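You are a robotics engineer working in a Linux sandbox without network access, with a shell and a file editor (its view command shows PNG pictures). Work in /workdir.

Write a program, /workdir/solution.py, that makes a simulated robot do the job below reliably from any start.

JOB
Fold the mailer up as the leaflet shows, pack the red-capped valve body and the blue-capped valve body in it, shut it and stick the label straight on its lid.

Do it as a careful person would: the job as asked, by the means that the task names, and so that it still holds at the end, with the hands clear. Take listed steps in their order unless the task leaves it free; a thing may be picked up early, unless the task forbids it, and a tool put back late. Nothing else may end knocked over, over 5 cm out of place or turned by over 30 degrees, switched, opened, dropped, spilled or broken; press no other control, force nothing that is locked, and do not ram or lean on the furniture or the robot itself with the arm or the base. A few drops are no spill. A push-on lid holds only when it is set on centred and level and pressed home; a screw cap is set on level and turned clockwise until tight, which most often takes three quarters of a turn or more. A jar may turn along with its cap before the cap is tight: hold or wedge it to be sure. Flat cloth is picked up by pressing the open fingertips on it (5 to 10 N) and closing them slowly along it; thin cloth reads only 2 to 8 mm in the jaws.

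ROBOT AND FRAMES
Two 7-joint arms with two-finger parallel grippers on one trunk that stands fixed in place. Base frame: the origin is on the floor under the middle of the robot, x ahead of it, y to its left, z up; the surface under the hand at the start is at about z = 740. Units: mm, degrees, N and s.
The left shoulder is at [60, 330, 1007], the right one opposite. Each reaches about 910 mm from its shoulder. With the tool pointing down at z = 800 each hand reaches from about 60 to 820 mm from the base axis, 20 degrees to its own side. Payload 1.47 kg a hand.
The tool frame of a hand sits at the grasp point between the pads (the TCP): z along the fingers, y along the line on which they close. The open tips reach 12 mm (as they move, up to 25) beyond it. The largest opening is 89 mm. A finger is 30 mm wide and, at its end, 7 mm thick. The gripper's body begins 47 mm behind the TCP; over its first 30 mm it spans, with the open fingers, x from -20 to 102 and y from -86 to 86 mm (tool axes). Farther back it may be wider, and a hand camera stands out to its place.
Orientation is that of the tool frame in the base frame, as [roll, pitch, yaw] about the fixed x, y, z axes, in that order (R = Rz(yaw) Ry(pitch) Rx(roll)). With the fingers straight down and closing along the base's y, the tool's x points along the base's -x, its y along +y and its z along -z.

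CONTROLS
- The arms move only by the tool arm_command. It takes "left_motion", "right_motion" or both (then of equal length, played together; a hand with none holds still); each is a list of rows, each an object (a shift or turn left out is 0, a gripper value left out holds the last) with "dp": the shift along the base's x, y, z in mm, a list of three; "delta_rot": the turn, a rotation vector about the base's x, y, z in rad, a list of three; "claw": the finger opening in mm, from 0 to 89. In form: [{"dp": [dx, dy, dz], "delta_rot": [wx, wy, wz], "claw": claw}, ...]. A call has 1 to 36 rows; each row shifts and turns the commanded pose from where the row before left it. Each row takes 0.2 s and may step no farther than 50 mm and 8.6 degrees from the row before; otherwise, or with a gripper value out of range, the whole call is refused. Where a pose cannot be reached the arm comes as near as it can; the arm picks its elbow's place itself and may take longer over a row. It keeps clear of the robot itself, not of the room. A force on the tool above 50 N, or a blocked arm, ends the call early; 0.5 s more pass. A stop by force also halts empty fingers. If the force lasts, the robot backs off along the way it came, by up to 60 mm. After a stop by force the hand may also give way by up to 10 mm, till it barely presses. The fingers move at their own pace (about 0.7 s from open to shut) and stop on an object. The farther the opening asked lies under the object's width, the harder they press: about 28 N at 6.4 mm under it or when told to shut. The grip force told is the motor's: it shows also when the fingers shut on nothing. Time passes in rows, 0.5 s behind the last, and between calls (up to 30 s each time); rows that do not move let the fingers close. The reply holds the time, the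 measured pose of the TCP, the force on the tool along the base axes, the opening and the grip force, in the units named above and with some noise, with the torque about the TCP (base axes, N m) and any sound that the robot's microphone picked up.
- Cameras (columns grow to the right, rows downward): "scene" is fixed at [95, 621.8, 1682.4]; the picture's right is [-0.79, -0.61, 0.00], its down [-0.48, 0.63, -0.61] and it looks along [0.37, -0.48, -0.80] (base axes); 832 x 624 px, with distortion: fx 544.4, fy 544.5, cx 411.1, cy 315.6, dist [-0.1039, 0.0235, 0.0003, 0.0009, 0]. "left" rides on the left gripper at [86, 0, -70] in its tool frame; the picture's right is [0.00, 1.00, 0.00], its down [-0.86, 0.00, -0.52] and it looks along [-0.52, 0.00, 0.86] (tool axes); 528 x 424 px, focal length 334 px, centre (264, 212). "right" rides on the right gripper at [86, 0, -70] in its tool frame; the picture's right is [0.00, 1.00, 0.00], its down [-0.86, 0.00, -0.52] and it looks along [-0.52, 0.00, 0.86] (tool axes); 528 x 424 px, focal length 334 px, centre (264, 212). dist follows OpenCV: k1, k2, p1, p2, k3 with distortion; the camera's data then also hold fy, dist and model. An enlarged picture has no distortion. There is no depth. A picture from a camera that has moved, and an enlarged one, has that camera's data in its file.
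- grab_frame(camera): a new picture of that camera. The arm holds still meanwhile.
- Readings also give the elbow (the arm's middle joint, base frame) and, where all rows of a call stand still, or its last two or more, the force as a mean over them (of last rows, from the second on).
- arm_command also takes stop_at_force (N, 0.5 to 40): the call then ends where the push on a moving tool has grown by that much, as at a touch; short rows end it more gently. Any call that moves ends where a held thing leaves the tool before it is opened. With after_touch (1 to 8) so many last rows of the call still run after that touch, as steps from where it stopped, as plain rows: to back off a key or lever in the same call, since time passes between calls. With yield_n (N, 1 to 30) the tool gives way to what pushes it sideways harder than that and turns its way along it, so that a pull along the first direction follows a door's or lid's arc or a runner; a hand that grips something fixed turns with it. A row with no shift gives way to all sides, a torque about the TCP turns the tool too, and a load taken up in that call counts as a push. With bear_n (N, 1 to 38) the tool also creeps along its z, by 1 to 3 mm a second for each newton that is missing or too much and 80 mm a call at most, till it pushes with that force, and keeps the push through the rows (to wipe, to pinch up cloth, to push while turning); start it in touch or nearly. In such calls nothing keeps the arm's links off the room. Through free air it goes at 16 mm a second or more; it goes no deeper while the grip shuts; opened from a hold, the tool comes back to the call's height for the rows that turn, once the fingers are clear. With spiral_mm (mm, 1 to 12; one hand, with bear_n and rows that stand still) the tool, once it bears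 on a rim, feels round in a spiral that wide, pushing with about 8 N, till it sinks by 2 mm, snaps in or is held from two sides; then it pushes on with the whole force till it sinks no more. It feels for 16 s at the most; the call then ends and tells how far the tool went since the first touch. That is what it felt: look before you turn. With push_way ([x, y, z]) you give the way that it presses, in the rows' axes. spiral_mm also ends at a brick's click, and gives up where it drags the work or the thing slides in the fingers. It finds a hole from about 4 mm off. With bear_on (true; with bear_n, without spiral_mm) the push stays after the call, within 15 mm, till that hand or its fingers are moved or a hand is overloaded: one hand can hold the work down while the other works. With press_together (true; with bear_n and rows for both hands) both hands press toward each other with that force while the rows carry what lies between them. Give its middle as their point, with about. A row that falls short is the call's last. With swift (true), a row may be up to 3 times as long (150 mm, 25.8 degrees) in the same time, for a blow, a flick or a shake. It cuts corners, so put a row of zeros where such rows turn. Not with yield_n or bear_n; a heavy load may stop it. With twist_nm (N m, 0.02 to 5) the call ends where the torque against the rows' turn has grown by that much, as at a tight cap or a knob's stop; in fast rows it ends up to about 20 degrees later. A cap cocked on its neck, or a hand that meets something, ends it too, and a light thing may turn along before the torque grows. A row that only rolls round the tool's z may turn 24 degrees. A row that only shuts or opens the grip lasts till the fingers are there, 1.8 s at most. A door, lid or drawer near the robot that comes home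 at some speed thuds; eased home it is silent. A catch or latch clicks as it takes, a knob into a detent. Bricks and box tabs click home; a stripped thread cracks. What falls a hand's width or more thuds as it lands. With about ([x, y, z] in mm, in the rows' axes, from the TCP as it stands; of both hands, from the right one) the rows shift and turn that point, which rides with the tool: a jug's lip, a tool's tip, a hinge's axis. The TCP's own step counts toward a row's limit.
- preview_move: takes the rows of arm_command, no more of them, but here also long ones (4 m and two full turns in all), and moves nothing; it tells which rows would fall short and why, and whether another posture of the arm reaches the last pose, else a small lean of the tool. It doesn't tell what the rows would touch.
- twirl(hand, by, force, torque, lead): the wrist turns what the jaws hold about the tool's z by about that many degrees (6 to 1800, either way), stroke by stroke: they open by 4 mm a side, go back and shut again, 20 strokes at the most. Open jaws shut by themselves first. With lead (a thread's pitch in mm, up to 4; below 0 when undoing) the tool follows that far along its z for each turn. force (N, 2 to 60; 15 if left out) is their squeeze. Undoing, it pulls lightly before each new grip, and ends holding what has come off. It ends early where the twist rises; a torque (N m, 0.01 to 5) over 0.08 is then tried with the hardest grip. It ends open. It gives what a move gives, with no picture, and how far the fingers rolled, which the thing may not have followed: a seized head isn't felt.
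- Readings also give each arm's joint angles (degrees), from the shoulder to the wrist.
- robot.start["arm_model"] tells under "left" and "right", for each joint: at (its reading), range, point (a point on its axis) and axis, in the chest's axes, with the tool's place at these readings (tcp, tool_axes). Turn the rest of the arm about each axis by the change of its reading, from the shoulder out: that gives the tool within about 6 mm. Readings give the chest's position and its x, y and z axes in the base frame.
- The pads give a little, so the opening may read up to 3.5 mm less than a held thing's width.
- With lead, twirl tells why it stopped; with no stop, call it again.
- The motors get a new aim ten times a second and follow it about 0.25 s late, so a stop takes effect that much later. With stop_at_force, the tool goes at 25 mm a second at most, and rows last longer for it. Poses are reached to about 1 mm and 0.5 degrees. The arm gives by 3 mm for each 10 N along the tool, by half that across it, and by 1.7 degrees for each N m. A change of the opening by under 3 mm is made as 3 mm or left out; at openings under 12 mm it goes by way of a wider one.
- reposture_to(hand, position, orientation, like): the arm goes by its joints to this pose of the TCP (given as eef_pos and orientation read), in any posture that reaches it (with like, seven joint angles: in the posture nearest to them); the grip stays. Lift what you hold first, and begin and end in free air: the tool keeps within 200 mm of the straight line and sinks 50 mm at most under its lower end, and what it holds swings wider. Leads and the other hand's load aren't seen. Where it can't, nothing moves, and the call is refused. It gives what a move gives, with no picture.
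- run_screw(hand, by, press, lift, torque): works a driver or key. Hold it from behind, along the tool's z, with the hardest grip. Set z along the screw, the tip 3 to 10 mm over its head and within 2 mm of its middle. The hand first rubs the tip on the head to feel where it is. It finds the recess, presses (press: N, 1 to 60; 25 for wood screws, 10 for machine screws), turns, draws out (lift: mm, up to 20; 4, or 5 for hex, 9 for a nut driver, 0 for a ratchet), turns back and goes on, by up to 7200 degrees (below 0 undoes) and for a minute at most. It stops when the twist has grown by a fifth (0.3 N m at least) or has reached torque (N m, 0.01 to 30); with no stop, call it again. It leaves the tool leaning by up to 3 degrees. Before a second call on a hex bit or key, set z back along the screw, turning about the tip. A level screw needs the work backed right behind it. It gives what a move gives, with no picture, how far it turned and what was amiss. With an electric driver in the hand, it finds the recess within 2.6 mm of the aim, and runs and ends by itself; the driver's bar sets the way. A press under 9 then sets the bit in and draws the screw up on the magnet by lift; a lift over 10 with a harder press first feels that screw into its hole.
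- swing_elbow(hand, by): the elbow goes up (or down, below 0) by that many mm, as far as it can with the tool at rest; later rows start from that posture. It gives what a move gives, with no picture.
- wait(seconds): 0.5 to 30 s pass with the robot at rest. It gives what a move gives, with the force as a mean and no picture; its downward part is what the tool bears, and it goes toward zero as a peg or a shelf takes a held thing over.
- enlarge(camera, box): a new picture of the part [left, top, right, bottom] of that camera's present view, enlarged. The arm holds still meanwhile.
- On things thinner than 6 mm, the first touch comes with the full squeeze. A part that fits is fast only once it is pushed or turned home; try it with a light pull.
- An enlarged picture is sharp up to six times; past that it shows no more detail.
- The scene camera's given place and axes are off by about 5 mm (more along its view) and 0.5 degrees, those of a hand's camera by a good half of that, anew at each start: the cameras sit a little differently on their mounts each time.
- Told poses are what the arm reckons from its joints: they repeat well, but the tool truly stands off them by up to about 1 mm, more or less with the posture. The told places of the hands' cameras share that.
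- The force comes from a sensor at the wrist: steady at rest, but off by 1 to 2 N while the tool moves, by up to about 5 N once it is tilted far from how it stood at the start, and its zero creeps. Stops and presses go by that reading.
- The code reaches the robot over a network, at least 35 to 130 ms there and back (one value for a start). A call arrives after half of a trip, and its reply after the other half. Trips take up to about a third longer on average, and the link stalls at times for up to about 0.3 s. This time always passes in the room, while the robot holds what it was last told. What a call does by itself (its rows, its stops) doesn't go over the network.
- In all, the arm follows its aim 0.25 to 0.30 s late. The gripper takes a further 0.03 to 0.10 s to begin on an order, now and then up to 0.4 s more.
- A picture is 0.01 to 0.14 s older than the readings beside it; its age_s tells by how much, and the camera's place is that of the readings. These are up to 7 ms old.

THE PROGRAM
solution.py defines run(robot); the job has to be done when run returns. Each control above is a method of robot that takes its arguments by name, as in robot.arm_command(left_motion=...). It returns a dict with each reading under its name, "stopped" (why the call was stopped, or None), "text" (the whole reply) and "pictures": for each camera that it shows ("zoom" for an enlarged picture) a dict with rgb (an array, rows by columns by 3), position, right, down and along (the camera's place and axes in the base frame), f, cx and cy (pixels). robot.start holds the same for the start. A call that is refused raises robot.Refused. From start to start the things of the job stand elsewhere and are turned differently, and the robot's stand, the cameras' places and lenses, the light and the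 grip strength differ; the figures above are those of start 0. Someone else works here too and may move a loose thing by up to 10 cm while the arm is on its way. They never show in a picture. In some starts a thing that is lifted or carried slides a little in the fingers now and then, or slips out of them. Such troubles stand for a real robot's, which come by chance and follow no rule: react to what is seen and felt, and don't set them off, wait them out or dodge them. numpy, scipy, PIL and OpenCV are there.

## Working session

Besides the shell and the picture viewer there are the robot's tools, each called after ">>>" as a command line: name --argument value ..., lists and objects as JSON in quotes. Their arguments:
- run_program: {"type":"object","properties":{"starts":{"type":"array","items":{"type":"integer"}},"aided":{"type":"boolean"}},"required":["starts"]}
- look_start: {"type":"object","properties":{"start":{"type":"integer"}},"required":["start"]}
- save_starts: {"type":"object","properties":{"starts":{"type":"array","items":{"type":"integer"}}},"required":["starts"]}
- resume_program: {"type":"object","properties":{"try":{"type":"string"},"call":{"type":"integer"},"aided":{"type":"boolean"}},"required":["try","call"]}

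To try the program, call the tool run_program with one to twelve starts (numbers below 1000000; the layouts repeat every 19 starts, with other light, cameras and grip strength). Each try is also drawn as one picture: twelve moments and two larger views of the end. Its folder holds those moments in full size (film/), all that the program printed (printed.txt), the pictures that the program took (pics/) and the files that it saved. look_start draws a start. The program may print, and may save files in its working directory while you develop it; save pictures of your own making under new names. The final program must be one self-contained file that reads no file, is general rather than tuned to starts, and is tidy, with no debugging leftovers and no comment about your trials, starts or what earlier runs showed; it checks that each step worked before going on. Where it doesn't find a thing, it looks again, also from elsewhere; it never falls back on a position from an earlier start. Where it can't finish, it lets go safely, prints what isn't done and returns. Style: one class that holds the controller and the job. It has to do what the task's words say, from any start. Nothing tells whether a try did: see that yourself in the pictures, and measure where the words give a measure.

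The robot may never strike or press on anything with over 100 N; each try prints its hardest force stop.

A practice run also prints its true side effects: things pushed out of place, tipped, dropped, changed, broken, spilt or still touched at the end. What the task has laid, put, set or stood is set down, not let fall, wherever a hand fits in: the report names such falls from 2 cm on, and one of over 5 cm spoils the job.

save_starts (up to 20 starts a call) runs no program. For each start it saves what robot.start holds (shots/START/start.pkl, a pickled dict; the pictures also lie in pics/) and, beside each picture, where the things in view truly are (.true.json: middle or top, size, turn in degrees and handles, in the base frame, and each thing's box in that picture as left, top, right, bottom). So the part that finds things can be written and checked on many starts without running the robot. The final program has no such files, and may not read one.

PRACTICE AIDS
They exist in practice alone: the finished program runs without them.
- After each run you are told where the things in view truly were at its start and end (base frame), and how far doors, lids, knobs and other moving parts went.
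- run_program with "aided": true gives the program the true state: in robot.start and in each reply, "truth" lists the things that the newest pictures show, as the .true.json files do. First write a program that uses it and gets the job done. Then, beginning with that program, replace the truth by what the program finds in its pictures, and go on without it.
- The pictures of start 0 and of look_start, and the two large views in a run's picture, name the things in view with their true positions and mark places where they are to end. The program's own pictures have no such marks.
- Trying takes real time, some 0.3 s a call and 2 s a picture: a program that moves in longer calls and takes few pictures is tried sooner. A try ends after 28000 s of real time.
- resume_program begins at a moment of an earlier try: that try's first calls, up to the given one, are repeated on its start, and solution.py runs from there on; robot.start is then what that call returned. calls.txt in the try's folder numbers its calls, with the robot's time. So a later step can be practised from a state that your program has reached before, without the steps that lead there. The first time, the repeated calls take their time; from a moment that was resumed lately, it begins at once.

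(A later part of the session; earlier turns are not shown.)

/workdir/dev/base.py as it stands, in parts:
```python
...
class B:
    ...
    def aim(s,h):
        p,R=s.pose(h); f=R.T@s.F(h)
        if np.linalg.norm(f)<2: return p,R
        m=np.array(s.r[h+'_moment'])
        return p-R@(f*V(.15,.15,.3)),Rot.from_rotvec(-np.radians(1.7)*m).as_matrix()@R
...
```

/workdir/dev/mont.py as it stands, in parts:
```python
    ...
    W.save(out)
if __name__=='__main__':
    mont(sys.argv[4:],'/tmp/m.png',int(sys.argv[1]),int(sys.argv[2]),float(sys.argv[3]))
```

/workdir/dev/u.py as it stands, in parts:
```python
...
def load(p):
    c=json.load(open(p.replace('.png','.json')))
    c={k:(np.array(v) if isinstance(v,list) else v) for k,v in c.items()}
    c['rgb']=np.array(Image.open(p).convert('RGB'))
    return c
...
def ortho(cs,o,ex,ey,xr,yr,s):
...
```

```bash
cd /workdir; cat > dev/lay.py <<'E'
import sys; sys.path.insert(0,'/workdir/dev')
from u import *
import pickle,math
half=[(0,-120.7),(104.7,-120.7),(104.7,-118.7),(121,-118.7),(146.2,-103.7),(146.2,-49.7),(108,-49.7),(108,-47.5),(183.5,-47.5),(190,-43.5),(262,-40.5),(262,40.5),(190,43.5),(183.5,47.5),(108,47.5),(108,49.7),(146.2,49.7),(146.2,103.7),(121,118.7),(96.5,121),(140,138),(162,160),(162,175),(96.5,201.7),(91.5,209.5),(91.5,260),(75,277),(0,277)]
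outl=np.array(half+[(-u,v) for u,v in half[::-1]])
ims=[]
for s in range(19):
    T={}
    for f in glob.glob(f'/workdir/shots/{s}/pics/*.true.json'):
        for t in json.load(open(f))['things']: T[t['name']]=t
    c=load(f'/workdir/shots/{s}/pics/000_scene.png')
    sc=0.24
    im=ortho([c],(1150,750,740),(0,-1,0),(-1,0,0),(0,1500),(0,1100),sc).copy()
    im=(255*(im/255.)**0.7).astype('u1').copy()
    def px(P): P=np.atleast_2d(P); return np.stack([(750-P[:,1])*sc,(1150-P[:,0])*sc],1).astype('i4')
    def pl(t,pts,col):
        a=math.radians(t['yaw']); M=np.array([[math.cos(a),-math.sin(a)],[math.sin(a),math.cos(a)]])
        cv2.polylines(im,[px(np.array(pts)@M.T+t['centre'][:2])],True,col,1)
    if 'mailer' in T: pl(T['mailer'],outl,(255,255,0))
    for n,col in(('red-capped valve body',(255,0,0)),('blue-capped valve body',(0,0,255)),('label',(0,255,0))):
        if n in T:
            a,b=T[n]['size'][0]/2,T[n]['size'][1]/2; pl(T[n],[(-a,-b),(a,-b),(a,b),(-a,b)],col)
    cv2.putText(im,str(s),(3,16),0,.6,(255,0,255),2); ims.append(im)
    print(s,[(n[:4],T[n]['centre'][:2],T[n]['yaw']) for n in('mailer','red-capped valve body','blue-capped valve body','label') if n in T])
ims.append(ims[0]*0)
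Image.fromarray(np.vstack([np.hstack(ims[i:i+4]) for i in range(0,20,4)])).save('/tmp/lay.png')
E
python3 dev/lay.py | sed 's/\.0//g'
```

```text
0 [('mail', [433, -18], -91), ('red-', [501, 235], 120), ('blue', [385, 436], 178), ('labe', [450, -371], -93)]
1 [('mail', [512, -7], -84), ('red-', [693, 255], 63), ('blue', [667, 352], 175), ('labe', [636, -392], -66)]
2 [('mail', [375, -112], -126), ('red-', [325, 251], -172), ('blue', [427, 250], -104), ('labe', [440, -474], -66)]
3 [('mail', [357, 75], -110), ('red-', [298, 304], -41), ('blue', [402, 527], -66), ('labe', [441, -243], -108)]
4 [('mail', [360, -16], -103), ('red-', [320, 342], 66), ('blue', [525, 424], 106), ('labe', [468, -425], -55)]
5 [('mail', [356, 68], -89), ('red-', [571, 237], -21), ('blue', [387, 412], 19), ('labe', [602, -321], -58)]
6 [('mail', [494, -72], -98), ('red-', [647, 319], -168), ('blue', [430, 261], -84), ('labe', [610, -397], -52)]
7 [('mail', [497, -48], -102), ('red-', [671, 189], 8), ('blue', [596, 313], -9), ('labe', [658, -431], -102)]
8 [('mail', [550, -41], -106), ('red-', [695, 268], 90), ('blue', [555, 371], -166), ('labe', [487, -457], -119)]
9 [('mail', [523, -67], -65), ('red-', [387, 430], -37), ('blue', [427, 321], 149), ('labe', [463, -449], -80)]
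10 [('mail', [394, 180], -95), ('red-', [640, 285], -14), ('blue', [579, 443], -90), ('labe', [641, -265], -73)]
11 [('mail', [482, -99], -107), ('red-', [360, 103], 153), ('blue', [550, 362], -97), ('labe', [486, -442], -115)]
12 [('mail', [552, 5], -50), ('red-', [660, 279], 125), ('blue', [417, 263], 13), ('labe', [435, -315], -74)]
13 [('mail', [360, -38], -115), ('red-', [324, 338], 155), ('blue', [398, 478], 72), ('labe', [328, -341], -68)]
14 [('mail', [355, -22], -95), ('red-', [683, 243], 95), ('blue', [594, 139], -16), ('labe', [601, -363], -101)]
15 [('mail', [418, -15], -107), ('red-', [354, 327], -128), ('blue', [555, 299], 30), ('labe', [525, -447], -53)]
16 [('mail', [519, 94], 173), ('red-', [316, 402], -33), ('blue', [519, 336], -143), ('labe', [340, -405], -113)]
17 [('mail', [456, -32], -99), ('red-', [529, 365], -135), ('blue', [360, 231], -44), ('labe', [357, -398], -69)]
18 [('mail', [368, -31], -89), ('red-', [390, 453], -5), ('blue', [645, 328], -21), ('labe', [651, -379], -72)]
```

View /tmp/lay.png

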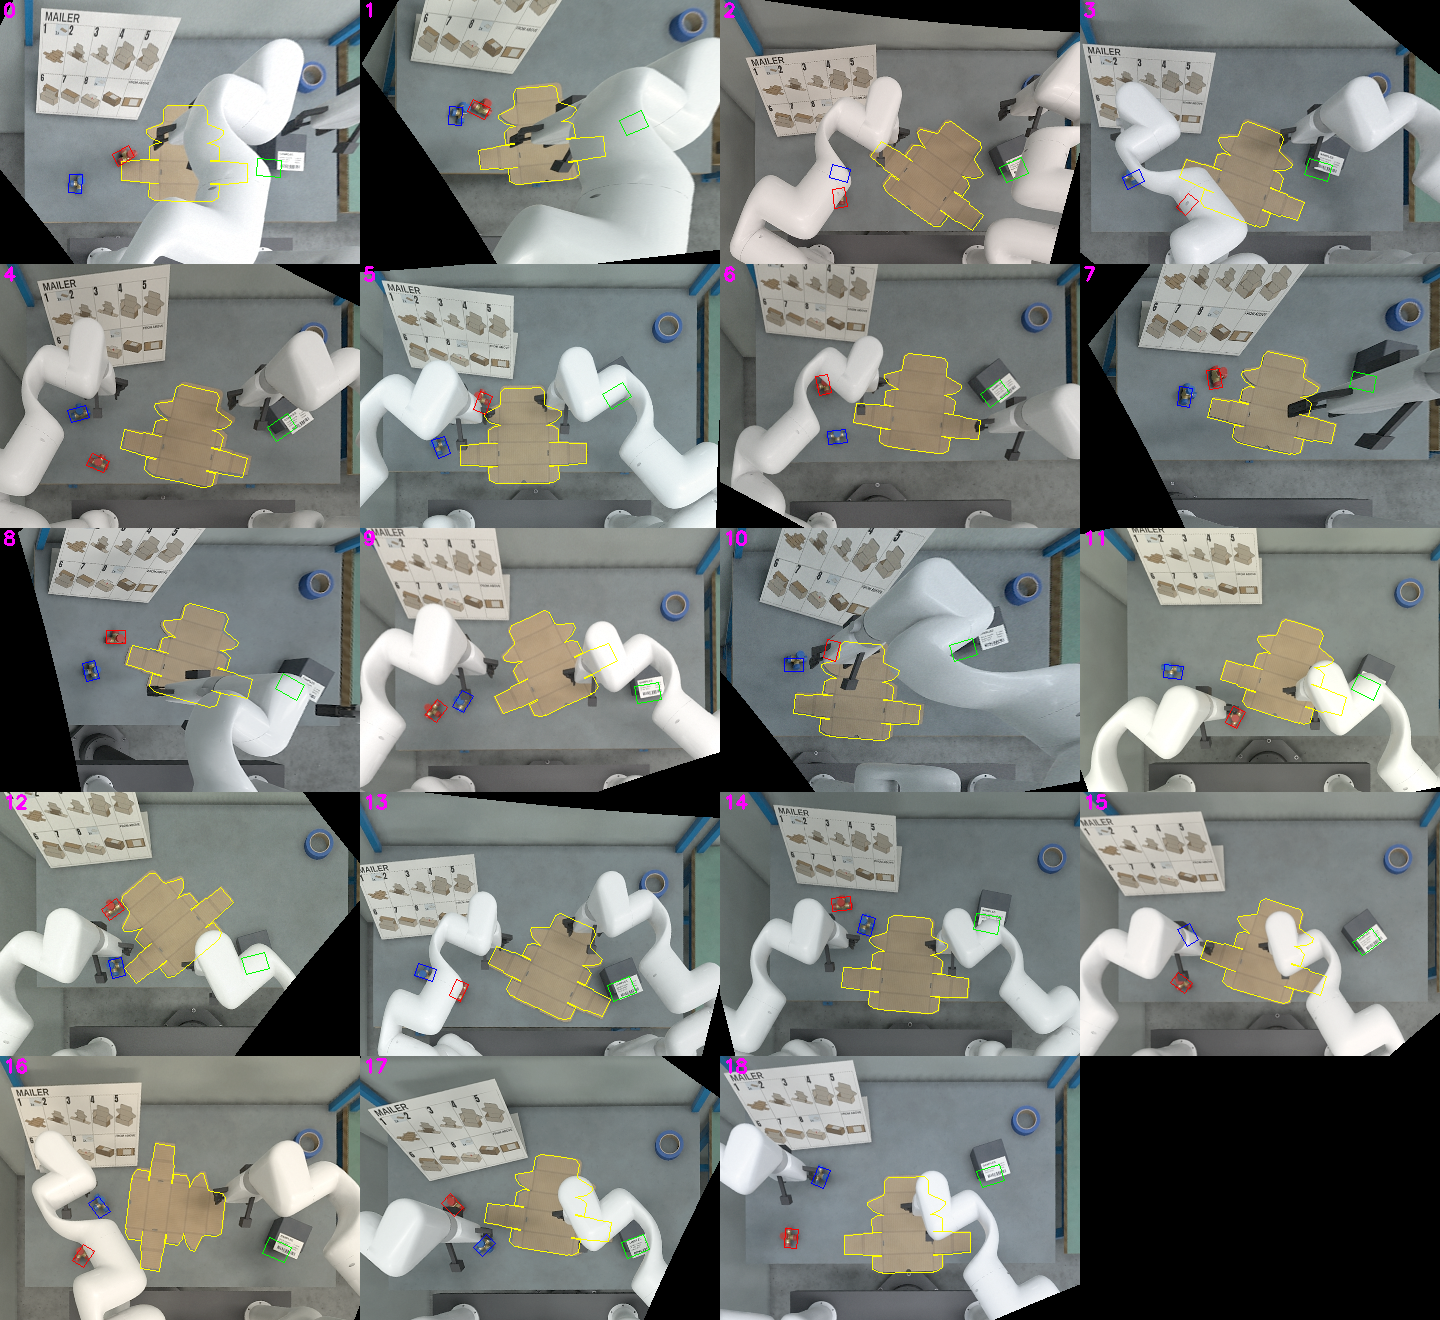

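```bash
cd /workdir; python3 - <<'E'
import pickle,numpy as np
for s in (0,):
    d=pickle.load(open(f'shots/{s}/start.pkl','rb'))
    print(d.keys())
    for h in('left','right'):
        m=d['arm_model'][h]
        print(h,m.keys() if isinstance(m,dict) else type(m))
        for k,v in m.items():
            if isinstance(v,list) and isinstance(v[0],dict):
                for j in v: print('  ',j)
            else: print(k,v)
for s in range(19):
    d=pickle.load(open(f'shots/{s}/start.pkl','rb'))
    print(s,np.round(d['left_eef_pos']),np.round(d['left_joint angles']),np.round(d['right_eef_pos']),np.round(d['right_joint angles']),np.round(d['chest position']))
E
```

```text
dict_keys(['stopped', 'text', 't', 'left_eef_pos', 'left_orientation', 'left_wrist_force', 'left_moment', 'left_width', 'left_gripper_force', 'left_joint angles', 'left_elbow', 'right_eef_pos', 'right_orientation', 'right_wrist_force', 'right_moment', 'right_width', 'right_gripper_force', 'right_joint angles', 'right_elbow', 'chest position', 'chest axes', 'pictures', 'arm_model'])
left dict_keys(['at', 'range', 'point', 'axis', 'slides', 'tcp', 'tool_axes'])
at [37.41, -23.13, -16.28, 126.45, -6.54, 75.97, -156.02]
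range [[-175.0, 175.0], [-116.0, 118.0], [-175.0, 175.0], [-3.0, 181.0], [-175.0, 175.0], [-95.0, 178.0], [-175.0, 175.0]]
point [[60.0, 330.0, 0.0], [60.0, 330.0, 0.0], [-31.4, 399.9, 269.4], [14.3, 383.5, 289.2], [338.6, 248.9, 280.7], [338.6, 248.9, 280.7], [408.0, 218.1, 183.6]]
axis [[0.0, 0.0, -1.0], [0.6076, 0.7943, 0.0], [0.312, -0.2387, -0.9196], [0.3784, 0.9191, -0.1101], [-0.8864, 0.3941, 0.2431], [0.4063, 0.9137, 0.0003], [0.0005, -0.0006, 1.0]]
slides [False, False, False, False, False, False, False]
tcp [407.9, 218.2, 33.8]
tool_axes [[-1.0, 0.0, 0.0005], [0.0, 1.0, 0.0006], [-0.0005, 0.0006, -1.0]]
right dict_keys(['at', 'range', 'point', 'axis', 'slides', 'tcp', 'tool_axes'])
at [55.78, -10.9, -26.2, 113.11, -5.0, 76.81, -148.81]
range [[-175.0, 175.0], [-116.0, 118.0], [-175.0, 175.0], [-3.0, 181.0], [-175.0, 175.0], [-95.0, 178.0], [-175.0, 175.0]]
point [[60.0, -330.0, 0.0], [60.0, -330.0, 0.0], [28.8, -375.8, 287.7], [74.0, -350.6, 296.6], [378.0, -174.8, 293.2], [378.0, -174.8, 293.2], [443.0, -135.7, 196.1]]
axis [[0.0, 0.0, 1.0], [-0.8269, 0.5623, 0.0], [-0.1064, -0.1564, 0.982], [-0.4982, 0.863, 0.0835], [0.8332, 0.5032, -0.2293], [-0.5172, 0.8558, -0.0014], [-0.0003, -0.0018, -1.0]]
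slides [False, False, False, False, False, False, False]
tcp [443.0, -135.9, 46.4]
tool_axes [[-1.0, 0.0008, 0.0003], [0.0008, 1.0, -0.0018], [-0.0003, -0.0018, -1.0]]
0 [ 408.  218. 1041.] [  37.  -23.  -16.  126.   -6.   76. -156.] [ 443. -136. 1053.] [  56.  -11.  -26.  113.   -5.   77. -149.] [   0.    0. 1007.]
1 [461. 269. 989.] [  84.  -34.  -63.  125.  -31.   74. -145.] [ 420. -193. 1060.] [  82.  -30.  -48.  119.  -22.   83. -139.] [  -0.   -0. 1007.]
2 [ 454.   93. 1017.] [  28.   -4.    2.  113.    0.   71. -149.] [ 546. -351. 1003.] [-103.  -28.   87.  108.   29.   76.  156.] [   0.   -0. 1007.]
3 [ 441.  465. 1019.] [-71. -21.  45. 123.  15.  73. 147.] [ 462.  -26. 1003.] [  26.    5.   12.  105.   -1.   70. -142.] [   0.   -0. 1007.]
4 [ 480.  312. 1009.] [  75.  -27.  -62.  120.  -24.   74. -157.] [ 442. -138. 1023.] [  83.  -16.  -51.  118.  -13.   73. -142.] [   0.   -0. 1007.]
5 [ 404.  226. 1066.] [  78.  -36.  -44.  122.  -25.   86. -139.] [ 459.  -53. 1014.] [  31.    2.    4.  107.   -0.   71. -145.] [   0.    0. 1007.]
6 [560. 189. 983.] [ 129.  -38.  -94.  101.  -38.   79. -137.] [ 413. -209. 1074.] [  80.  -33.  -45.  119.  -23.   86. -139.] [  -0.   -0. 1007.]
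7 [ 412.  212. 1069.] [  37.  -22.  -15.  121.   -6.   80. -156.] [ 440. -144. 1069.] [  87.  -20.  -51.  112.  -15.   81. -141.] [   0.    0. 1007.]
8 [477. 240. 994.] [  90.  -29.  -67.  121.  -28.   73. -145.] [ 429. -173. 1069.] [  84.  -26.  -49.  115.  -19.   83. -140.] [  -0.   -0. 1007.]
9 [ 431.  169. 1062.] [  40.  -15.  -14.  116.   -4.   78. -153.] [ 425. -183. 1006.] [  82.  -27.  -51.  126.  -22.   73. -139.] [  -0.    0. 1007.]
10 [468. 449. 995.] [-87. -23.  62. 122.  21.  71. 146.] [ 386.  -68. 1061.] [  40.  -12.   -1.  114.   -0.   78. -141.] [   0.   -0. 1007.]
11 [ 376.  111. 1077.] [  60.  -20.  -21.  117.   -7.   81. -138.] [ 426. -182. 1080.] [  83.  -27.  -48.  114.  -20.   85. -140.] [  -0.    0. 1007.]
12 [ 427.  179. 1028.] [  39.  -16.  -15.  123.   -4.   73. -154.] [ 367. -138. 1083.] [  60.  -25.  -22.  120.   -9.   83. -139.] [  -0.    0. 1007.]
13 [ 409.  216. 1036.] [  38.  -23.  -16.  127.   -6.   75. -156.] [ 450. -110. 1056.] [  28.   -6.    1.  109.    0.   77. -150.] [   0.   -0. 1007.]
14 [ 425.  183. 1076.] [  39.  -17.  -14.  116.   -4.   81. -154.] [ 424. -186. 1022.] [  81.  -28.  -50.  124.  -22.   76. -139.] [   0.    0. 1007.]
15 [ 432.  166. 1041.] [  40.  -14.  -14.  119.   -4.   75. -153.] [ 446. -125.  978.] [  41.   -7.  -13.  122.   -2.   64. -151.] [  -0.    0. 1007.]
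16 [ 478.  407. 1025.] [-82. -24.  61. 118.  22.  76. 151.] [ 453.  -97. 1032.] [  31.   -4.    0.  111.    0.   73. -149.] [   0.    0. 1007.]
17 [ 369.  132. 1084.] [  61.  -24.  -22.  119.   -9.   83. -138.] [ 420. -194. 1053.] [  82.  -30.  -48.  120.  -22.   82. -139.] [  -0.    0. 1007.]
18 [ 557.  310. 1009.] [ 110.  -46.  -82.  102.  -45.   87. -145.] [ 449. -110. 1008.] [  29.   -6.    0.  116.    0.   69. -151.] [   0.   -0. 1007.]
```

```bash
cd /workdir; cat > dev/core.py <<'E'
import math

import cv2
import numpy as np
from scipy.spatial.transform import Rotation

HANDS = ('left', 'right')
SIDE = {'left': -1, 'right': 1}
OTHER = {'left': 'right', 'right': 'left'}
OPEN = 89.0
TABLE = 740.0


def vec(*a):
    return np.array(a, float)


def unit(v):
    return np.asarray(v, float) / np.linalg.norm(v)


def sin(deg):
    return math.sin(math.radians(deg))


def cos(deg):
    return math.cos(math.radians(deg))


def turn(axis, deg):
    return Rotation.from_rotvec(unit(axis) * math.radians(deg)).as_matrix()


def frame(z, x):
    """Tool axes with the fingers along z and the camera on the side of x."""
    z = unit(z)
    x = unit(np.asarray(x, float) - z * np.dot(z, x))
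    return np.column_stack([x, np.cross(z, x), z])


def reach(width):
    """How far the fingertips stand beyond the TCP at this opening."""
    return math.sqrt(55 ** 2 - (width / 2 - 9) ** 2) - 29.9


X, Y, Z = np.eye(3)


class Trouble(Exception):
    pass


class Packer:
    def __init__(self, robot):
        self.robot = robot
        self.now = robot.start
        self.model = MODEL(robot)
        self.aim = {h: self.relaxed(h) for h in HANDS}
        self.origin, self.axes = vec(0, 0, TABLE), np.eye(3)
        self.heard = ''

    # ---------------------------------------------------------------- arms

    def pose(self, hand):
        return (vec(*self.now[hand + '_eef_pos']),
                Rotation.from_euler('xyz', self.now[hand + '_orientation'], degrees=True).as_matrix())

    def force(self, hand):
        return vec(*self.now[hand + '_wrist_force'])

    def relaxed(self, hand):
        """The commanded pose, reckoned from the measured one and the arm's give."""
        p, r = self.pose(hand)
        f = r.T @ self.force(hand)
        if np.linalg.norm(f) < 2:
            return p, r
        give = Rotation.from_rotvec(-math.radians(1.7) * vec(*self.now[hand + '_moment']))
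        return p - r @ (f * vec(.15, .15, .3)), give.as_matrix() @ r

    def move(self, paths, step=45, swing=8, **options):
        """Play lists of (position, axes, opening) waypoints; None keeps a value."""
        paths = {h: p if isinstance(p, list) else [p] for h, p in paths.items()}
        rows, goal = {h: [] for h in paths}, dict(self.aim)
        for i in range(max(map(len, paths.values()))):
            legs = {}
            for h, path in paths.items():
                p, r, width = path[min(i, len(path) - 1)]
                p, r = goal[h][0] if p is None else p, goal[h][1] if r is None else r
                legs[h] = p - goal[h][0], Rotation.from_matrix(r @ goal[h][1].T).as_rotvec(), width
                goal[h] = p, r
            n = max(1, *(math.ceil(max(np.linalg.norm(d) / step, np.degrees(np.linalg.norm(w)) / swing) - 1e-6)
                         for d, w, _ in legs.values()))
            for h, (d, w, width) in legs.items():
                row = {'dp': (d / n).tolist(), 'delta_rot': (w / n).tolist()}
                rows[h] += [row if width is None else dict(row, claw=float(width))] * n
        for first in range(0, max(map(len, rows.values())), 36):
            self.now = self.robot.arm_command(**{h + '_motion': rows[h][first:first + 36] for h in rows}, **options)
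            self.heard += self.now['text']
            self.note()
            if self.now['stopped']:
                break
        exact = not self.now['stopped'] and 'bear_n' not in options
        for h in paths:
            got = self.relaxed(h)
            there = (np.linalg.norm(got[0] - goal[h][0]) < 5 and
                     Rotation.from_matrix(got[1] @ goal[h][1].T).magnitude() < 0.06)
            self.aim[h] = goal[h] if exact and there else got
            if exact and not there:
                self.log('SHORT', h, got[0] - goal[h][0], self.now[h + '_joint angles'])
        return not self.now['stopped']

    def wait(self, seconds):
        self.now = self.robot.wait(seconds=seconds)

    def kinematics(self, hand, q):
        """Tool position, tool axes, Jacobian and joint places at the joint angles q."""
        m = self.model[hand]
        r, t, points, axes = np.eye(3), vec(*self.now['chest position']), [], []
        steps = Rotation.from_rotvec(np.array(m['axis']) * np.radians(q - m['at'])[:, None]).as_matrix()
        for point, axis, step in zip(np.array(m['point']), m['axis'], steps):
            points.append(r @ point + t)
            axes.append(r @ axis)
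            t = t + r @ (point - step @ point)
            r = r @ step
        p, points, axes = r @ m['tcp'] + t, np.array(points), np.array(axes)
        return p, r @ np.array(m['tool_axes']).T, np.vstack([np.cross(axes, p - points).T / 300, axes.T]), points

    def solve(self, hand, q, p, r, rounds=40, relax=0.15):
        """Joint angles near q that reach a pose, and the error left in mm."""
        low, high = np.array(self.model[hand]['range']).T
        for i in range(rounds):
            at, axes, jac, _ = self.kinematics(hand, q)
            err = np.r_[(p - at) / 300, Rotation.from_matrix(r @ axes.T).as_rotvec()]
            inverse = jac.T @ np.linalg.inv(jac @ jac.T + 2e-3 * np.eye(6))
            pull = -relax * (i < rounds - 5) * (q * vec(0, 0, 1, 0, .3, 0, 0) + 60 * ((2 * q - low - high) / (high - low)) ** 9)
            dq = np.degrees(inverse @ err) + pull - inverse @ jac @ pull
            q = np.clip(q + dq / max(1, np.abs(dq).max() / 25), low, high)
        return q, 300 * np.linalg.norm(err)

    def posture(self, hand, poses):
        """The posture at the first pose from which the arm follows the others most freely."""
        low, high = np.array(self.model[hand]['range']).T
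        now, best = vec(*self.now[hand + '_joint angles']), (-np.inf, None)
        for seed in [now] + [vec(40, 10, 0, 90, 0, 70, roll) for roll in (-130, 0, 130)]:
            q, path, miss = seed, [], 0
            for pose in poses:
                q, err = self.solve(hand, q, *pose[:2], rounds=12 if path else 30)
                path.append(q)
                miss = max(miss, err)
            room = min(25, np.minimum(path - low, high - path).min())
            score = room - 3 * miss - np.abs(path[0] - now).max() / 60
            best = max(best, (score, path[0]), key=lambda b: b[0])
        return best

    def travel(self, hand, poses):
        """Go through free air to the first pose, in a posture that suits the ones after it."""
        p, r, width = poses[0]
        score, q = self.posture(hand, poses)
        self.log('travel', hand, round(score), q)
        if width is not None and abs(self.now[hand + '_width'] - width) > 3:
            self.move({hand: (None, None, width)})
        self.now = self.robot.reposture_to(hand=hand, position=p.tolist(), like=q.tolist(),
                                           orientation=Rotation.from_matrix(r).as_euler('xyz', degrees=True).tolist())
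        self.note()
        self.aim[hand] = p, r

    # ---------------------------------------------------------------- the mailer's frame

    def place(self, u, v, z):
        return self.origin + self.axes @ vec(u, v, z)

    def local(self, p):
        return self.axes.T @ (p - self.origin)

    def tool(self, point, along, camera, width=0.0, pad=0):
        """The waypoint that puts the fingertips' middle, or one pad's end, at a point of the mailer's frame."""
        r = self.axes @ frame(along, camera)
        return self.place(*point) - r @ vec(0, pad * width / 2, reach(width) - 1.5 * abs(pad)), r, width

    @staticmethod
    def shifted(waypoint, by):
        return waypoint[0] + by, *waypoint[1:]

    def lifted(self, hand, height, width=None):
        p, r = self.aim[hand]
        return vec(p[0], p[1], max(p[2], TABLE + height)), r, width
E
cat > dev/devtail.py <<'E'


import time
np.set_printoptions(precision=1, suppress=True, linewidth=170)


def MODEL(robot):
    return robot.start.get('arm_model') or ARM


class Dev(Packer):
    T = {}

    def log(self, *a):
        print('%.0f' % self.now['t'], *a)

    def note(self):
        t = [l for l in self.now['text'].split('\n') if l and not l.startswith(('left_', 'right_', 'chest', 't:', 'left joints', 'right joints'))]
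        t = [l[:130] for l in t if 'as was asked' not in l and not l.startswith(('Done', 'Motion done'))]
        if t: self.log('|'.join(t))

    def truth(self, tag='', cam='scene', box=None):
        r = self.robot.enlarge(camera=cam, box=box) if box else self.robot.grab_frame(camera=cam)
        seen = {t['name']: t for t in r.get('truth') or []}
        self.T.update(seen)
        m = seen.get('mailer')
        self.log(tag, m and (m['centre'], m['yaw'], m['tilt']), ' '.join('%s=%.0f' % (''.join(w[0] for w in n.split()[1:]), t['now']) for n, t in sorted(seen.items()) if 'now' in t and abs(t['now']) > .6))

    def shot(self, tag='', size=170, at=(0, 0, 60)):
        c = self.robot.start['pictures'].get('scene') or SCENE
        d = self.place(*at) - np.array(c['position']); z = d @ c['along']
        x, y = c['cx'] + c['f'] * (d @ c['right']) / z, c['cy'] + c['f'] * (d @ c['down']) / z
        self.truth(tag, box=[int(x - size * .67), int(y - size * .5), int(x + size * .67), int(y + size * .5)])

    def true_frame(self):
        m = self.T['mailer']
        self.origin, self.axes = vec(*m['centre'][:2], TABLE), turn(Z, m['yaw'])
        walls = [self.T[n] for n in ('mailer front wall', 'mailer back wall') if n in self.T]

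    def feel(self, hand, tag=''):
        p, r = self.pose(hand)
        self.log(tag, hand[0], self.local(p + r[:, 2] * reach(self.now[hand + '_width'])), 'F', self.axes.T @ self.force(hand), 'w', self.now[hand + '_width'])
E
python3 - <<'E'
import pickle,json
d=pickle.load(open('/workdir/shots/0/start.pkl','rb'))
c={k:(v.tolist() if hasattr(v,'tolist') else v) for k,v in d['pictures']['scene'].items() if k!='rgb'}
print(c)
open('/workdir/dev/const.py','w').write('\nARM='+repr(d['arm_model'])+'\nSCENE='+repr(c)+'\n')
E
cat > dev/fold.py <<'E'

    def press(self, hand, u, v, camera):
        """Hold the floor down under both open fingertips."""
        self.move({hand: self.tool((u, v, 9), -Z, camera, OPEN)})
        self.move({hand: [(None, None, None)] * 7}, bear_n=33, push_way=[0, 0, -1], bear_on=True)

    def front_wall(self):
        pusher = 'left' if self.axes[1, 1] < -0.15 else 'right'
        holder, s = OTHER[pusher], SIDE[pusher]
        u = 28 * s

        def pad(angle, radius, lean, width=OPEN, off=1.5):
            point = u, -46.6 - radius * cos(angle) - off * sin(angle), 1.4 + radius * sin(angle) - off * cos(angle)
            return self.tool(point, (0, sin(lean), -cos(lean)), s * X, width, s)

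        start = pad(0, 85, 2.5, off=-5)
        sweep = [pad(a, 62, 52, 20) for a in range(60, 141, 8)]
        hold = self.tool((u, 36, 9), -Z, Y, OPEN)
        self.travel(holder, [self.shifted(hold, 130 * Z), hold])
        self.press(holder, u, 36, Y)
        self.travel(pusher, [self.shifted(start, 130 * Z), start, pad(35, 62, 37), sweep[0], sweep[-1]])
        self.move({pusher: start})
        self.move({pusher: self.shifted(start, -9 * Z)}, step=2, stop_at_force=2)
        self.feel(pusher, 'touch')
        level = self.pose(pusher)[0][2]
        near = pad(0, 76, 2.5)
        self.move({pusher: (vec(*near[0][:2], level), near[1], None)}, step=3)
        self.move({pusher: [(None, None, None)] * 6}, bear_n=8, push_way=self.axes[:, 1].tolist())
        self.feel(pusher, 'edge')
        for a, b in ((0, 5), (5, 12), (12, 22), (22, 34)):
            slip = self.pose(pusher)[0] - pad(a, 74, 2.5 + a)[0]
            way = self.axes @ vec(0, cos((a + b) / 2), -sin((a + b) / 2))
            self.move({pusher: [self.shifted(pad(c, 74, 2.5 + c), slip) for c in np.linspace(a, b, 6)[1:]]},
                      bear_n=8, push_way=way.tolist())
            self.feel(pusher, b)
        self.shot('lifted')
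        self.move({pusher: [pad(42, 64, 44), pad(52, 62, 52), pad(56, 62, 52, 55), pad(60, 62, 52, 20)]}, step=7)
        self.shot('under')
        self.move({pusher: sweep[1:]}, step=12)
        self.wait(5)
        self.feel(pusher, 'over'); self.feel(holder); self.shot('over')
        self.move({pusher: sweep[-2::-2] + [pad(55, 110, 45, 20)]}, step=20)
        self.move({pusher: self.lifted(pusher, 160), holder: self.lifted(holder, 160)})
        self.shot('done')
E
cat > dev/e2.py <<'E'


def run(robot):
    b = Dev(robot); b.truth(); b.true_frame()
    b.front_wall()
E
dev/mk core.py fold.py devtail.py const.py e2.py
```

```text
{'position': [95.0, 621.8, 1682.4], 'right': [-0.7938, -0.6082, 0.0], 'down': [-0.4839, 0.6315, -0.6058], 'along': [0.3685, -0.4809, -0.7956], 'f': 544.4, 'cx': 411.1, 'cy': 315.6, 'fy': 544.5, 'dist': [-0.1039, 0.0235, 0.0003, 0.0009, 0.0], 'model': 'radial', 'age_s': 0.118}
```

>>> run_program --starts '[0]' --aided true

```text
start 0: the program crashed; ended at 0 s after 2 calls; force stops 0; side effects: none; picture: runs/017_start0/film.png
truly, at the start (base frame, mm): mailer middle [433.0, -18.0, 741.0], turned -91.0 degrees; red-capped valve body middle [501.0, 235.0, 767.0], turned 120.0 degrees; mailer inside top [437.0, -18.0, 743.0], turned -91.0 degrees; blue-capped valve body middle [385.0, 436.0, 767.0], turned 178.0 degrees; label middle [450.0, -371.0, 815.0], turned -93.0 degrees; mailer left inner wall middle [438.0, 209.0, 741.0], turned to -0.0 degrees (shut 90.0, open 0.0); mailer left wall top middle [437.0, 169.0, 741.0], turned to -0.0 degrees (shut 90.0, open 0.0); mailer right outer wall middle [429.0, -164.0, 741.0], turned to -0.0 degrees (shut 90.0, open 0.0); mailer left outer wall middle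 [436.0, 128.0, 741.0], turned to -0.0 degrees (shut 90.0, open 0.0); mailer right back ear middle [512.0, -145.0, 741.0], turned to 0.0 degrees (shut 90.0, open 0.0); mailer right wall top middle [428.0, -204.0, 741.0], turned to 0.0 degrees (shut 90.0, open 0.0); mailer left front ear middle [353.0, 110.0, 741.0], turned to -0.0 degrees (shut 90.0, open 0.0); mailer right front ear middle [347.0, -141.0, 741.0], turned to -0.0 degrees (shut 90.0, open 0.0); mailer right inner wall middle [427.0, -244.0, 741.0], turned to 0.0 degrees (shut 90.0, open 0.0); mailer left back ear middle [518.0, 106.0, 741.0], turned to 0.0 degrees (shut 90.0, open 0.0); mailer back wall middle [517.0, -20.0, 741.0], turned to -0.0 degrees (shut 90.0, open 0.0)
truly, at the end (base frame, mm): mailer middle [433.0, -18.0, 741.0], turned -91.0 degrees; red-capped valve body middle [501.0, 235.0, 767.0], turned 120.0 degrees; mailer inside top [437.0, -18.0, 743.0], turned -91.0 degrees; blue-capped valve body middle [385.0, 436.0, 767.0], turned 178.0 degrees; label middle [450.0, -371.0, 815.0], turned -93.0 degrees; mailer left inner wall middle [438.0, 209.0, 741.0], turned to -0.0 degrees (shut 90.0, open 0.0); mailer left wall top middle [437.0, 169.0, 741.0], turned to -0.0 degrees (shut 90.0, open 0.0); mailer right outer wall middle [429.0, -164.0, 741.0], turned to -0.0 degrees (shut 90.0, open 0.0); mailer left outer wall middle [436.0, 128.0, 741.0], turned to -0.0 degrees (shut 90.0, open 0.0); mailer right back ear middle [512.0, -145.0, 741.0], turned to 0.0 degrees (shut 90.0, open 0.0); mailer right wall top middle [428.0, -204.0, 741.0], turned to 0.0 degrees (shut 90.0, open 0.0); mailer left front ear middle [353.0, 110.0, 741.0], turned to -0.0 degrees (shut 90.0, open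 0.0); mailer right front ear middle [347.0, -141.0, 741.0], turned to -0.0 degrees (shut 90.0, open 0.0); mailer right inner wall middle [427.0, -244.0, 741.0], turned to 0.0 degrees (shut 90.0, open 0.0); mailer left back ear middle [518.0, 106.0, 741.0], turned to 0.0 degrees (shut 90.0, open 0.0); mailer back wall middle [517.0, -20.0, 741.0], turned to -0.0 degrees (shut 90.0, open 0.0)
truly, parts that move: mailer left inner wall turns from 90 (shut) to 0 (open) degrees: -0 at the start, -0 to -0 on the way, -0 at the end; mailer left wall top turns from 90 (shut) to 0 (open) degrees: -0 at the start, -0 to -0 on the way, -0 at the end; mailer right outer wall turns from 90 (shut) to 0 (open) degrees: -0 at the start, -0 to -0 on the way, -0 at the end; mailer left outer wall turns from 90 (shut) to 0 (open) degrees: -0 at the start, -0 to -0 on the way, -0 at the end; mailer right back ear turns from 90 (shut) to 0 (open) degrees: 0 at the start, 0 to 0 on the way, 0 at the end; mailer right wall top turns from 90 (shut) to 0 (open) degrees: 0 at the start, 0 to 0 on the way, 0 at the end; mailer left front ear turns from 90 (shut) to 0 (open) degrees: -0 at the start, -0 to -0 on the way, -0 at the end; mailer right front ear turns from 90 (shut) to 0 (open) degrees: -0 at the start, -0 to -0 on the way, -0 at the end
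0  ([433.0, -18.0, 741.0], -91.0, 0) 
0 travel left 22 [ 45.1  20.5  -2.7 103.2   1.1  56.4  40.9]
Traceback (most recent call last):
  File "solution.py", line 280, in run
    b.front_wall()
    ~~~~~~~~~~~~^^
  File "solution.py", line 205, in front_wall
    self.travel(holder, [self.shifted(hold, 130 * Z), hold])
    ~~~~~~~~~~~^^^^^^^^^^^^^^^^^^^^^^^^^^^^^^^^^^^^^^^^^^^^^
  File "solution.py", line 162, in travel
    self.now = self.robot.reposture_to(hand=hand, position=p.tolist(), like=q.tolist(),
               ~~~~~~~~~~~~~~~~~~~~~~~^^^^^^^^^^^^^^^^^^^^^^^^^^^^^^^^^^^^^^^^^^^^^^^^^
Refused: it found no way there; nothing moved
```

```bash
cd /workdir; cat >> dev/core.py <<'E'

    def withdraw(self, *hands):
        """Raise these hands and take them out to their own sides."""
        paths = {}
        for h in hands:
            p, r, _ = up = self.lifted(h, 260)
            paths[h] = [up, (vec(min(p[0], 450), -SIDE[h] * max(300, -SIDE[h] * p[1]), p[2]), None, None)]
        self.move(paths)
E
cat > dev/mock.py <<'E'
"""kinematic stand-in to catch slips in the code before a real try"""
import sys,pickle,json,glob,numpy as np,runpy
from scipy.spatial.transform import Rotation as Rot
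class Refused(Exception): pass
class M:
    Refused=Refused
    def __init__(s,n):
        s.start=pickle.load(open(f'/workdir/shots/{n}/start.pkl','rb')); s.r=dict(s.start); s.T={}
        for f in glob.glob(f'/workdir/shots/{n}/pics/*.true.json'):
            for t in json.load(open(f))['things']: s.T[t['name']]=t
        s.r['text']=''; s.r['truth']=list(s.T.values())
    def rep(s,dt): s.r=dict(s.r); s.r['t']+=dt; return s.r
    def arm_command(s,**k):
        s.r=dict(s.r)
        for h in('left','right'):
            rows=k.get(h+'_motion',[]); assert len(rows)<=36
            for row in rows:
                n=len(rows)
                assert np.linalg.norm(row['dp'])<=50 and np.linalg.norm(row['delta_rot'])<=np.radians(8.6),row
                s.r[h+'_eef_pos']=(np.array(s.r[h+'_eef_pos'])+row['dp']).tolist()
                s.r[h+'_orientation']=(Rot.from_rotvec(row['delta_rot'])*Rot.from_euler('xyz',s.r[h+'_orientation'],degrees=True)).as_euler('xyz',degrees=True).tolist()
                if 'claw' in row: assert 0<=row['claw']<=89; s.r[h+'_width']=row['claw']
        json.dumps(k)
        return s.rep(.5+.2*n)
    def reposture_to(s,hand,position,orientation,like=None):
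        s.r=dict(s.r); s.r[hand+'_eef_pos']=position; s.r[hand+'_orientation']=orientation
        if like: s.r[hand+'_joint angles']=like
        return s.rep(3)
    def wait(s,seconds): return s.rep(seconds)
    def grab_frame(s,camera): return s.r
    def enlarge(s,camera,box): r=dict(s.r); r['pictures']={'zoom':s.start['pictures'][camera]}; return r
if __name__=='__main__':
    g=runpy.run_path('/workdir/solution.py')
    for n in sys.argv[1:] or [0]: g['run'](M(int(n)))
E
cat > dev/e2.py <<'E'


def run(robot):
    b = Dev(robot); b.withdraw('left','right'); b.truth(); b.true_frame()
    b.front_wall()
E
dev/mk core.py fold.py devtail.py const.py e2.py; python3 dev/mock.py 0 16 12 2 8| grep -i -E "travel|error|line"
```

```text
2 travel left 22 [ 45.1  20.5  -2.7 103.2   1.1  56.4  40.9]
8 travel right -238 [ 129.   -39.4  -76.7  136.1  -46.8   62.5 -175. ]
2 travel right 20 [ 41.5  32.4  -3.8  84.9   2.3  62.7 134.2]
8 travel left 23 [ 16.7  14.   -0.6 112.8   3.3  52.8   7.1]
2 travel left 21 [32.1 34.6 -1.5 81.4  0.9 64.  70.5]
8 travel right 21 [ 31.4  11.3  -1.5 117.    1.   49.2  79.3]
2 travel right 23 [ 17.1  -3.4  14.1 133.9   1.1  49.3  66.5]
8 travel left 14 [ 54.2   0.6   0.8 130.5  -1.1  46.5 109.8]
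1 travel right 22 [30.8 31.7 -1.1 85.9  0.7 62.3 45.5]
7 travel left 21 [ 39.8  13.2  -1.8 114.4  -0.7  50.1 112.4]
```

>>> run_program --starts '[0]' --aided true

```text
start 0: the program crashed; ended at 10 s after 6 calls; force stops 0; side effects: fo box is still touched; fo box back is still touched; picture: runs/018_start0/film.png
truly, at the start (base frame, mm): mailer middle [433.0, -18.0, 741.0], turned -91.0 degrees; red-capped valve body middle [501.0, 235.0, 767.0], turned 120.0 degrees; mailer inside top [437.0, -18.0, 743.0], turned -91.0 degrees; blue-capped valve body middle [385.0, 436.0, 767.0], turned 178.0 degrees; label middle [450.0, -371.0, 815.0], turned -93.0 degrees; mailer left inner wall middle [438.0, 209.0, 741.0], turned to -0.0 degrees (shut 90.0, open 0.0); mailer left wall top middle [437.0, 169.0, 741.0], turned to -0.0 degrees (shut 90.0, open 0.0); mailer right outer wall middle [429.0, -164.0, 741.0], turned to -0.0 degrees (shut 90.0, open 0.0); mailer left outer wall middle [436.0, 128.0, 741.0], turned to -0.0 degrees (shut 90.0, open 0.0); mailer right back ear middle [512.0, -145.0, 741.0], turned to 0.0 degrees (shut 90.0, open 0.0); mailer right wall top middle [428.0, -204.0, 741.0], turned to 0.0 degrees (shut 90.0, open 0.0); mailer left front ear middle [353.0, 110.0, 741.0], turned to -0.0 degrees (shut 90.0, open 0.0); mailer right front ear middle [347.0, -141.0, 741.0], turned to -0.0 degrees (shut 90.0, open 0.0); mailer right inner wall middle [427.0, -244.0, 741.0], turned to 0.0 degrees (shut 90.0, open 0.0); mailer left back ear middle [518.0, 106.0, 741.0], turned to 0.0 degrees (shut 90.0, open 0.0); mailer back wall middle [517.0, -20.0, 741.0], turned to -0.0 degrees (shut 90.0, open 0.0)
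truly, at the end (base frame, mm): mailer middle [434.0, -18.0, 741.0], turned -91.0 degrees; red-capped valve body middle [501.0, 235.0, 767.0], turned 120.0 degrees; mailer inside top [438.0, -19.0, 743.0], turned -91.0 degrees; blue-capped valve body middle [385.0, 436.0, 767.0], turned 178.0 degrees; label middle [450.0, -371.0, 815.0], turned -93.0 degrees; mailer back wall middle [518.0, -20.0, 741.0], turned to 0.0 degrees (shut 90.0, open 0.0); mailer right back ear middle [513.0, -146.0, 741.0], turned to 0.0 degrees (shut 90.0, open 0.0); mailer right outer wall middle [430.0, -164.0, 742.0], turned to 0.1 degrees (shut 90.0, open 0.0); mailer front wall middle [350.0, -17.0, 742.0], turned to 0.0 degrees (shut 90.0, open 0.0); mailer lid middle [600.0, -22.0, 742.0], turned to 0.0 degrees (shut 90.0, open 0.0); mailer right front ear middle [349.0, -142.0, 742.0], turned to 0.0 degrees (shut 90.0, open 0.0); mailer right lid wing middle [596.0, -146.0, 742.0], turned to 0.0 degrees (shut 90.0, open 0.0); mailer left back ear middle [519.0, 105.0, 741.0], turned to 0.0 degrees (shut 90.0, open 0.0); mailer right wall top middle [429.0, -205.0, 742.0], turned to -0.0 degrees (shut 90.0, open 0.0); mailer left outer wall middle [437.0, 128.0, 742.0], turned to 0.0 degrees (shut 90.0, open 0.0); mailer left front ear middle [354.0, 109.0, 742.0], turned to -0.0 degrees (shut 90.0, open 0.0)
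truly, parts that move: mailer left inner wall turns from 90 (shut) to 0 (open) degrees: -0 at the start, -0 to -0 on the way, -0 at the end; mailer left wall top turns from 90 (shut) to 0 (open) degrees: -0 at the start, -0 to -0 on the way, -0 at the end; mailer right outer wall turns from 90 (shut) to 0 (open) degrees: -0 at the start, -0 to 0.1 on the way, 0.1 at the end; mailer left outer wall turns from 90 (shut) to 0 (open) degrees: -0 at the start, -0 to -0 on the way, 0 at the end; mailer right back ear turns from 90 (shut) to 0 (open) degrees: 0 at the start, 0 to 0 on the way, 0 at the end; mailer right wall top turns from 90 (shut) to 0 (open) degrees: 0 at the start, 0 to 0 on the way, -0 at the end; mailer left front ear turns from 90 (shut) to 0 (open) degrees: -0 at the start, -0 to -0 on the way, -0 at the end; mailer right front ear turns from 90 (shut) to 0 (open) degrees: -0 at the start, -0 to -0 on the way, 0 at the end
2  ([433.0, -18.0, 741.0], -91.0, 0) 
2 travel left 22 [ 45.1  20.5  -2.7 103.2   1.1  56.4  40.9]
10 travel right -87 [ 134.5  -54.8  -76.7  134.5  -58.3   74.3 -175. ]
Traceback (most recent call last):
  File "solution.py", line 288, in run
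    b.front_wall()
    ~~~~~~~~~~~~^^
  File "solution.py", line 215, in front_wall
    self.travel(pusher, [self.shifted(start, 130 * Z), start, pad(35, 62, 37), sweep[0], sweep[-1]])
    ~~~~~~~~~~~^^^^^^^^^^^^^^^^^^^^^^^^^^^^^^^^^^^^^^^^^^^^^^^^^^^^^^^^^^^^^^^^^^^^^^^^^^^^^^^^^^^^^
  File "solution.py", line 162, in travel
    self.now = self.robot.reposture_to(hand=hand, position=p.tolist(), like=q.tolist(),
               ~~~~~~~~~~~~~~~~~~~~~~~^^^^^^^^^^^^^^^^^^^^^^^^^^^^^^^^^^^^^^^^^^^^^^^^^
Refused: it found no way there; nothing moved
```

```bash
cd /workdir; sed -i 's/(0, sin(lean), -cos(lean)), s \* X, width, s)/(0, sin(lean), -cos(lean)), -s * X, width, -s)/' dev/fold.py
dev/mk core.py fold.py devtail.py const.py e2.py; python3 dev/mock.py $(seq 0 18)| grep -i -E "travel|error|line" | cut -d' ' -f3,4 | tr '\n' ' '
```

```text
left 22 right 23 left 22 right 24 right 23 left 17 right 21 left -322 right 22 left 19 left 22 right 23 left 22 right 23 right 22 left 23 right 22 left 24 left 21 right 16 left 23 right 23 right 22 left 24 left 21 right 24 right 21 left 18 left 22 right 23 right 22 left 22 right 20 left 14 right 22 left 24 left 22 right 18 
```

>>> run_program --starts '[0]' --aided true

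```text
start 0: the program crashed; ended at 10 s after 6 calls; force stops 0; side effects: fo box is still touched; fo box back is still touched; picture: runs/019_start0/film.png
truly, at the start (base frame, mm): mailer middle [433.0, -18.0, 741.0], turned -91.0 degrees; red-capped valve body middle [501.0, 235.0, 767.0], turned 120.0 degrees; mailer inside top [437.0, -18.0, 743.0], turned -91.0 degrees; blue-capped valve body middle [385.0, 436.0, 767.0], turned 178.0 degrees; label middle [450.0, -371.0, 815.0], turned -93.0 degrees; mailer left inner wall middle [438.0, 209.0, 741.0], turned to -0.0 degrees (shut 90.0, open 0.0); mailer left wall top middle [437.0, 169.0, 741.0], turned to -0.0 degrees (shut 90.0, open 0.0); mailer right outer wall middle [429.0, -164.0, 741.0], turned to -0.0 degrees (shut 90.0, open 0.0); mailer left outer wall middle [436.0, 128.0, 741.0], turned to -0.0 degrees (shut 90.0, open 0.0); mailer right back ear middle [512.0, -145.0, 741.0], turned to 0.0 degrees (shut 90.0, open 0.0); mailer right wall top middle [428.0, -204.0, 741.0], turned to 0.0 degrees (shut 90.0, open 0.0); mailer left front ear middle [353.0, 110.0, 741.0], turned to -0.0 degrees (shut 90.0, open 0.0); mailer right front ear middle [347.0, -141.0, 741.0], turned to -0.0 degrees (shut 90.0, open 0.0); mailer right inner wall middle [427.0, -244.0, 741.0], turned to 0.0 degrees (shut 90.0, open 0.0); mailer left back ear middle [518.0, 106.0, 741.0], turned to 0.0 degrees (shut 90.0, open 0.0); mailer back wall middle [517.0, -20.0, 741.0], turned to -0.0 degrees (shut 90.0, open 0.0)
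truly, at the end (base frame, mm): mailer middle [434.0, -19.0, 741.0], turned -91.0 degrees; red-capped valve body middle [501.0, 235.0, 767.0], turned 120.0 degrees; mailer inside top [438.0, -19.0, 743.0], turned -91.0 degrees; blue-capped valve body middle [385.0, 436.0, 767.0], turned 178.0 degrees; label middle [450.0, -371.0, 815.0], turned -93.0 degrees; mailer back wall middle [518.0, -20.0, 741.0], turned to 0.0 degrees (shut 90.0, open 0.0); mailer right back ear middle [513.0, -146.0, 741.0], turned to 0.0 degrees (shut 90.0, open 0.0); mailer right outer wall middle [430.0, -165.0, 741.0], turned to 0.0 degrees (shut 90.0, open 0.0); mailer front wall middle [350.0, -17.0, 742.0], turned to -0.0 degrees (shut 90.0, open 0.0); mailer lid middle [600.0, -22.0, 742.0], turned to -0.0 degrees (shut 90.0, open 0.0); mailer right front ear middle [349.0, -142.0, 742.0], turned to 0.0 degrees (shut 90.0, open 0.0); mailer right lid wing middle [596.0, -146.0, 742.0], turned to 0.0 degrees (shut 90.0, open 0.0); mailer right wall top middle [430.0, -205.0, 742.0], turned to -0.0 degrees (shut 90.0, open 0.0); mailer left back ear middle [519.0, 105.0, 741.0], turned to 0.0 degrees (shut 90.0, open 0.0); mailer left outer wall middle [437.0, 127.0, 742.0], turned to 0.0 degrees (shut 90.0, open 0.0); mailer left front ear middle [354.0, 109.0, 742.0], turned to 0.0 degrees (shut 90.0, open 0.0)
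truly, parts that move: mailer left inner wall turns from 90 (shut) to 0 (open) degrees: -0 at the start, -0 to -0 on the way, -0 at the end; mailer left wall top turns from 90 (shut) to 0 (open) degrees: -0 at the start, -0 to -0 on the way, -0 at the end; mailer right outer wall turns from 90 (shut) to 0 (open) degrees: -0 at the start, -0 to -0 on the way, 0 at the end; mailer left outer wall turns from 90 (shut) to 0 (open) degrees: -0 at the start, -0 to -0 on the way, 0 at the end; mailer right back ear turns from 90 (shut) to 0 (open) degrees: 0 at the start, 0 to 0 on the way, 0 at the end; mailer right wall top turns from 90 (shut) to 0 (open) degrees: 0 at the start, 0 to 0 on the way, -0 at the end; mailer left front ear turns from 90 (shut) to 0 (open) degrees: -0 at the start, -0 to -0 on the way, 0 at the end; mailer right front ear turns from 90 (shut) to 0 (open) degrees: -0 at the start, -0 to -0 on the way, 0 at the end
2  ([433.0, -18.0, 741.0], -91.0, 0) 
2 travel left 22 [ 45.1  20.5  -2.7 103.2   1.2  56.4  40.9]
10 travel right 23 [ 44.8  -7.5   1.  139.5  -2.3  46.4 -41.7]
Traceback (most recent call last):
  File "solution.py", line 288, in run
    b.front_wall()
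    ~~~~~~~~~~~~^^
  File "solution.py", line 215, in front_wall
    self.travel(pusher, [self.shifted(start, 130 * Z), start, pad(35, 62, 37), sweep[0], sweep[-1]])
    ~~~~~~~~~~~^^^^^^^^^^^^^^^^^^^^^^^^^^^^^^^^^^^^^^^^^^^^^^^^^^^^^^^^^^^^^^^^^^^^^^^^^^^^^^^^^^^^^
  File "solution.py", line 162, in travel
    self.now = self.robot.reposture_to(hand=hand, position=p.tolist(), like=q.tolist(),
               ~~~~~~~~~~~~~~~~~~~~~~~^^^^^^^^^^^^^^^^^^^^^^^^^^^^^^^^^^^^^^^^^^^^^^^^^
Refused: it found no way there; nothing moved
```

```bash
cd /workdir; cat runs/019_start0/calls.txt; cat > dev/e2.py <<'E'


def run(robot):
    b = Dev(robot); b.origin, b.axes = vec(433,-18,740), turn(Z,-91)
    def prev(h, wps):
        p0, r0 = b.aim[h]; rows=[]
        for p, r, w in wps:
            rows.append({'dp': (p-p0).tolist(), 'delta_rot': Rotation.from_matrix(r@r0.T).as_rotvec().tolist(), 'claw': w}); p0, r0 = p, r
        return robot.preview_move(**{h+'_motion': rows})['text']
    b.travel('right', [b.tool((200,-200,150), -Z, -X, OPEN)])
    for z in (5,130):
      for v in (-200,-160,-140,-120,-100,-77):
        print(z, v, prev('right', [b.tool((28,-200,150), -Z, -X, OPEN), b.tool((28,v,z), (0,sin(2.5),-1), -X, OPEN)])[:230])
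    b.move({'right': [b.tool((28,-200,150), -Z, -X, OPEN), b.tool((28,-140,20), -Z, -X, OPEN)]})
    b.move({'right': [b.tool((28,-77,20), -Z, -X, OPEN)]},step=10)
    b.feel('right'); print(b.now['text'][-900:])
    b.truth()
E
dev/mk core.py fold.py devtail.py const.py e2.py
```

```text
1 1.6 s arm_command
2 1.7 s grab_frame
3 6.5 s reposture_to
4 7.8 s arm_command
5 9.8 s arm_command
```

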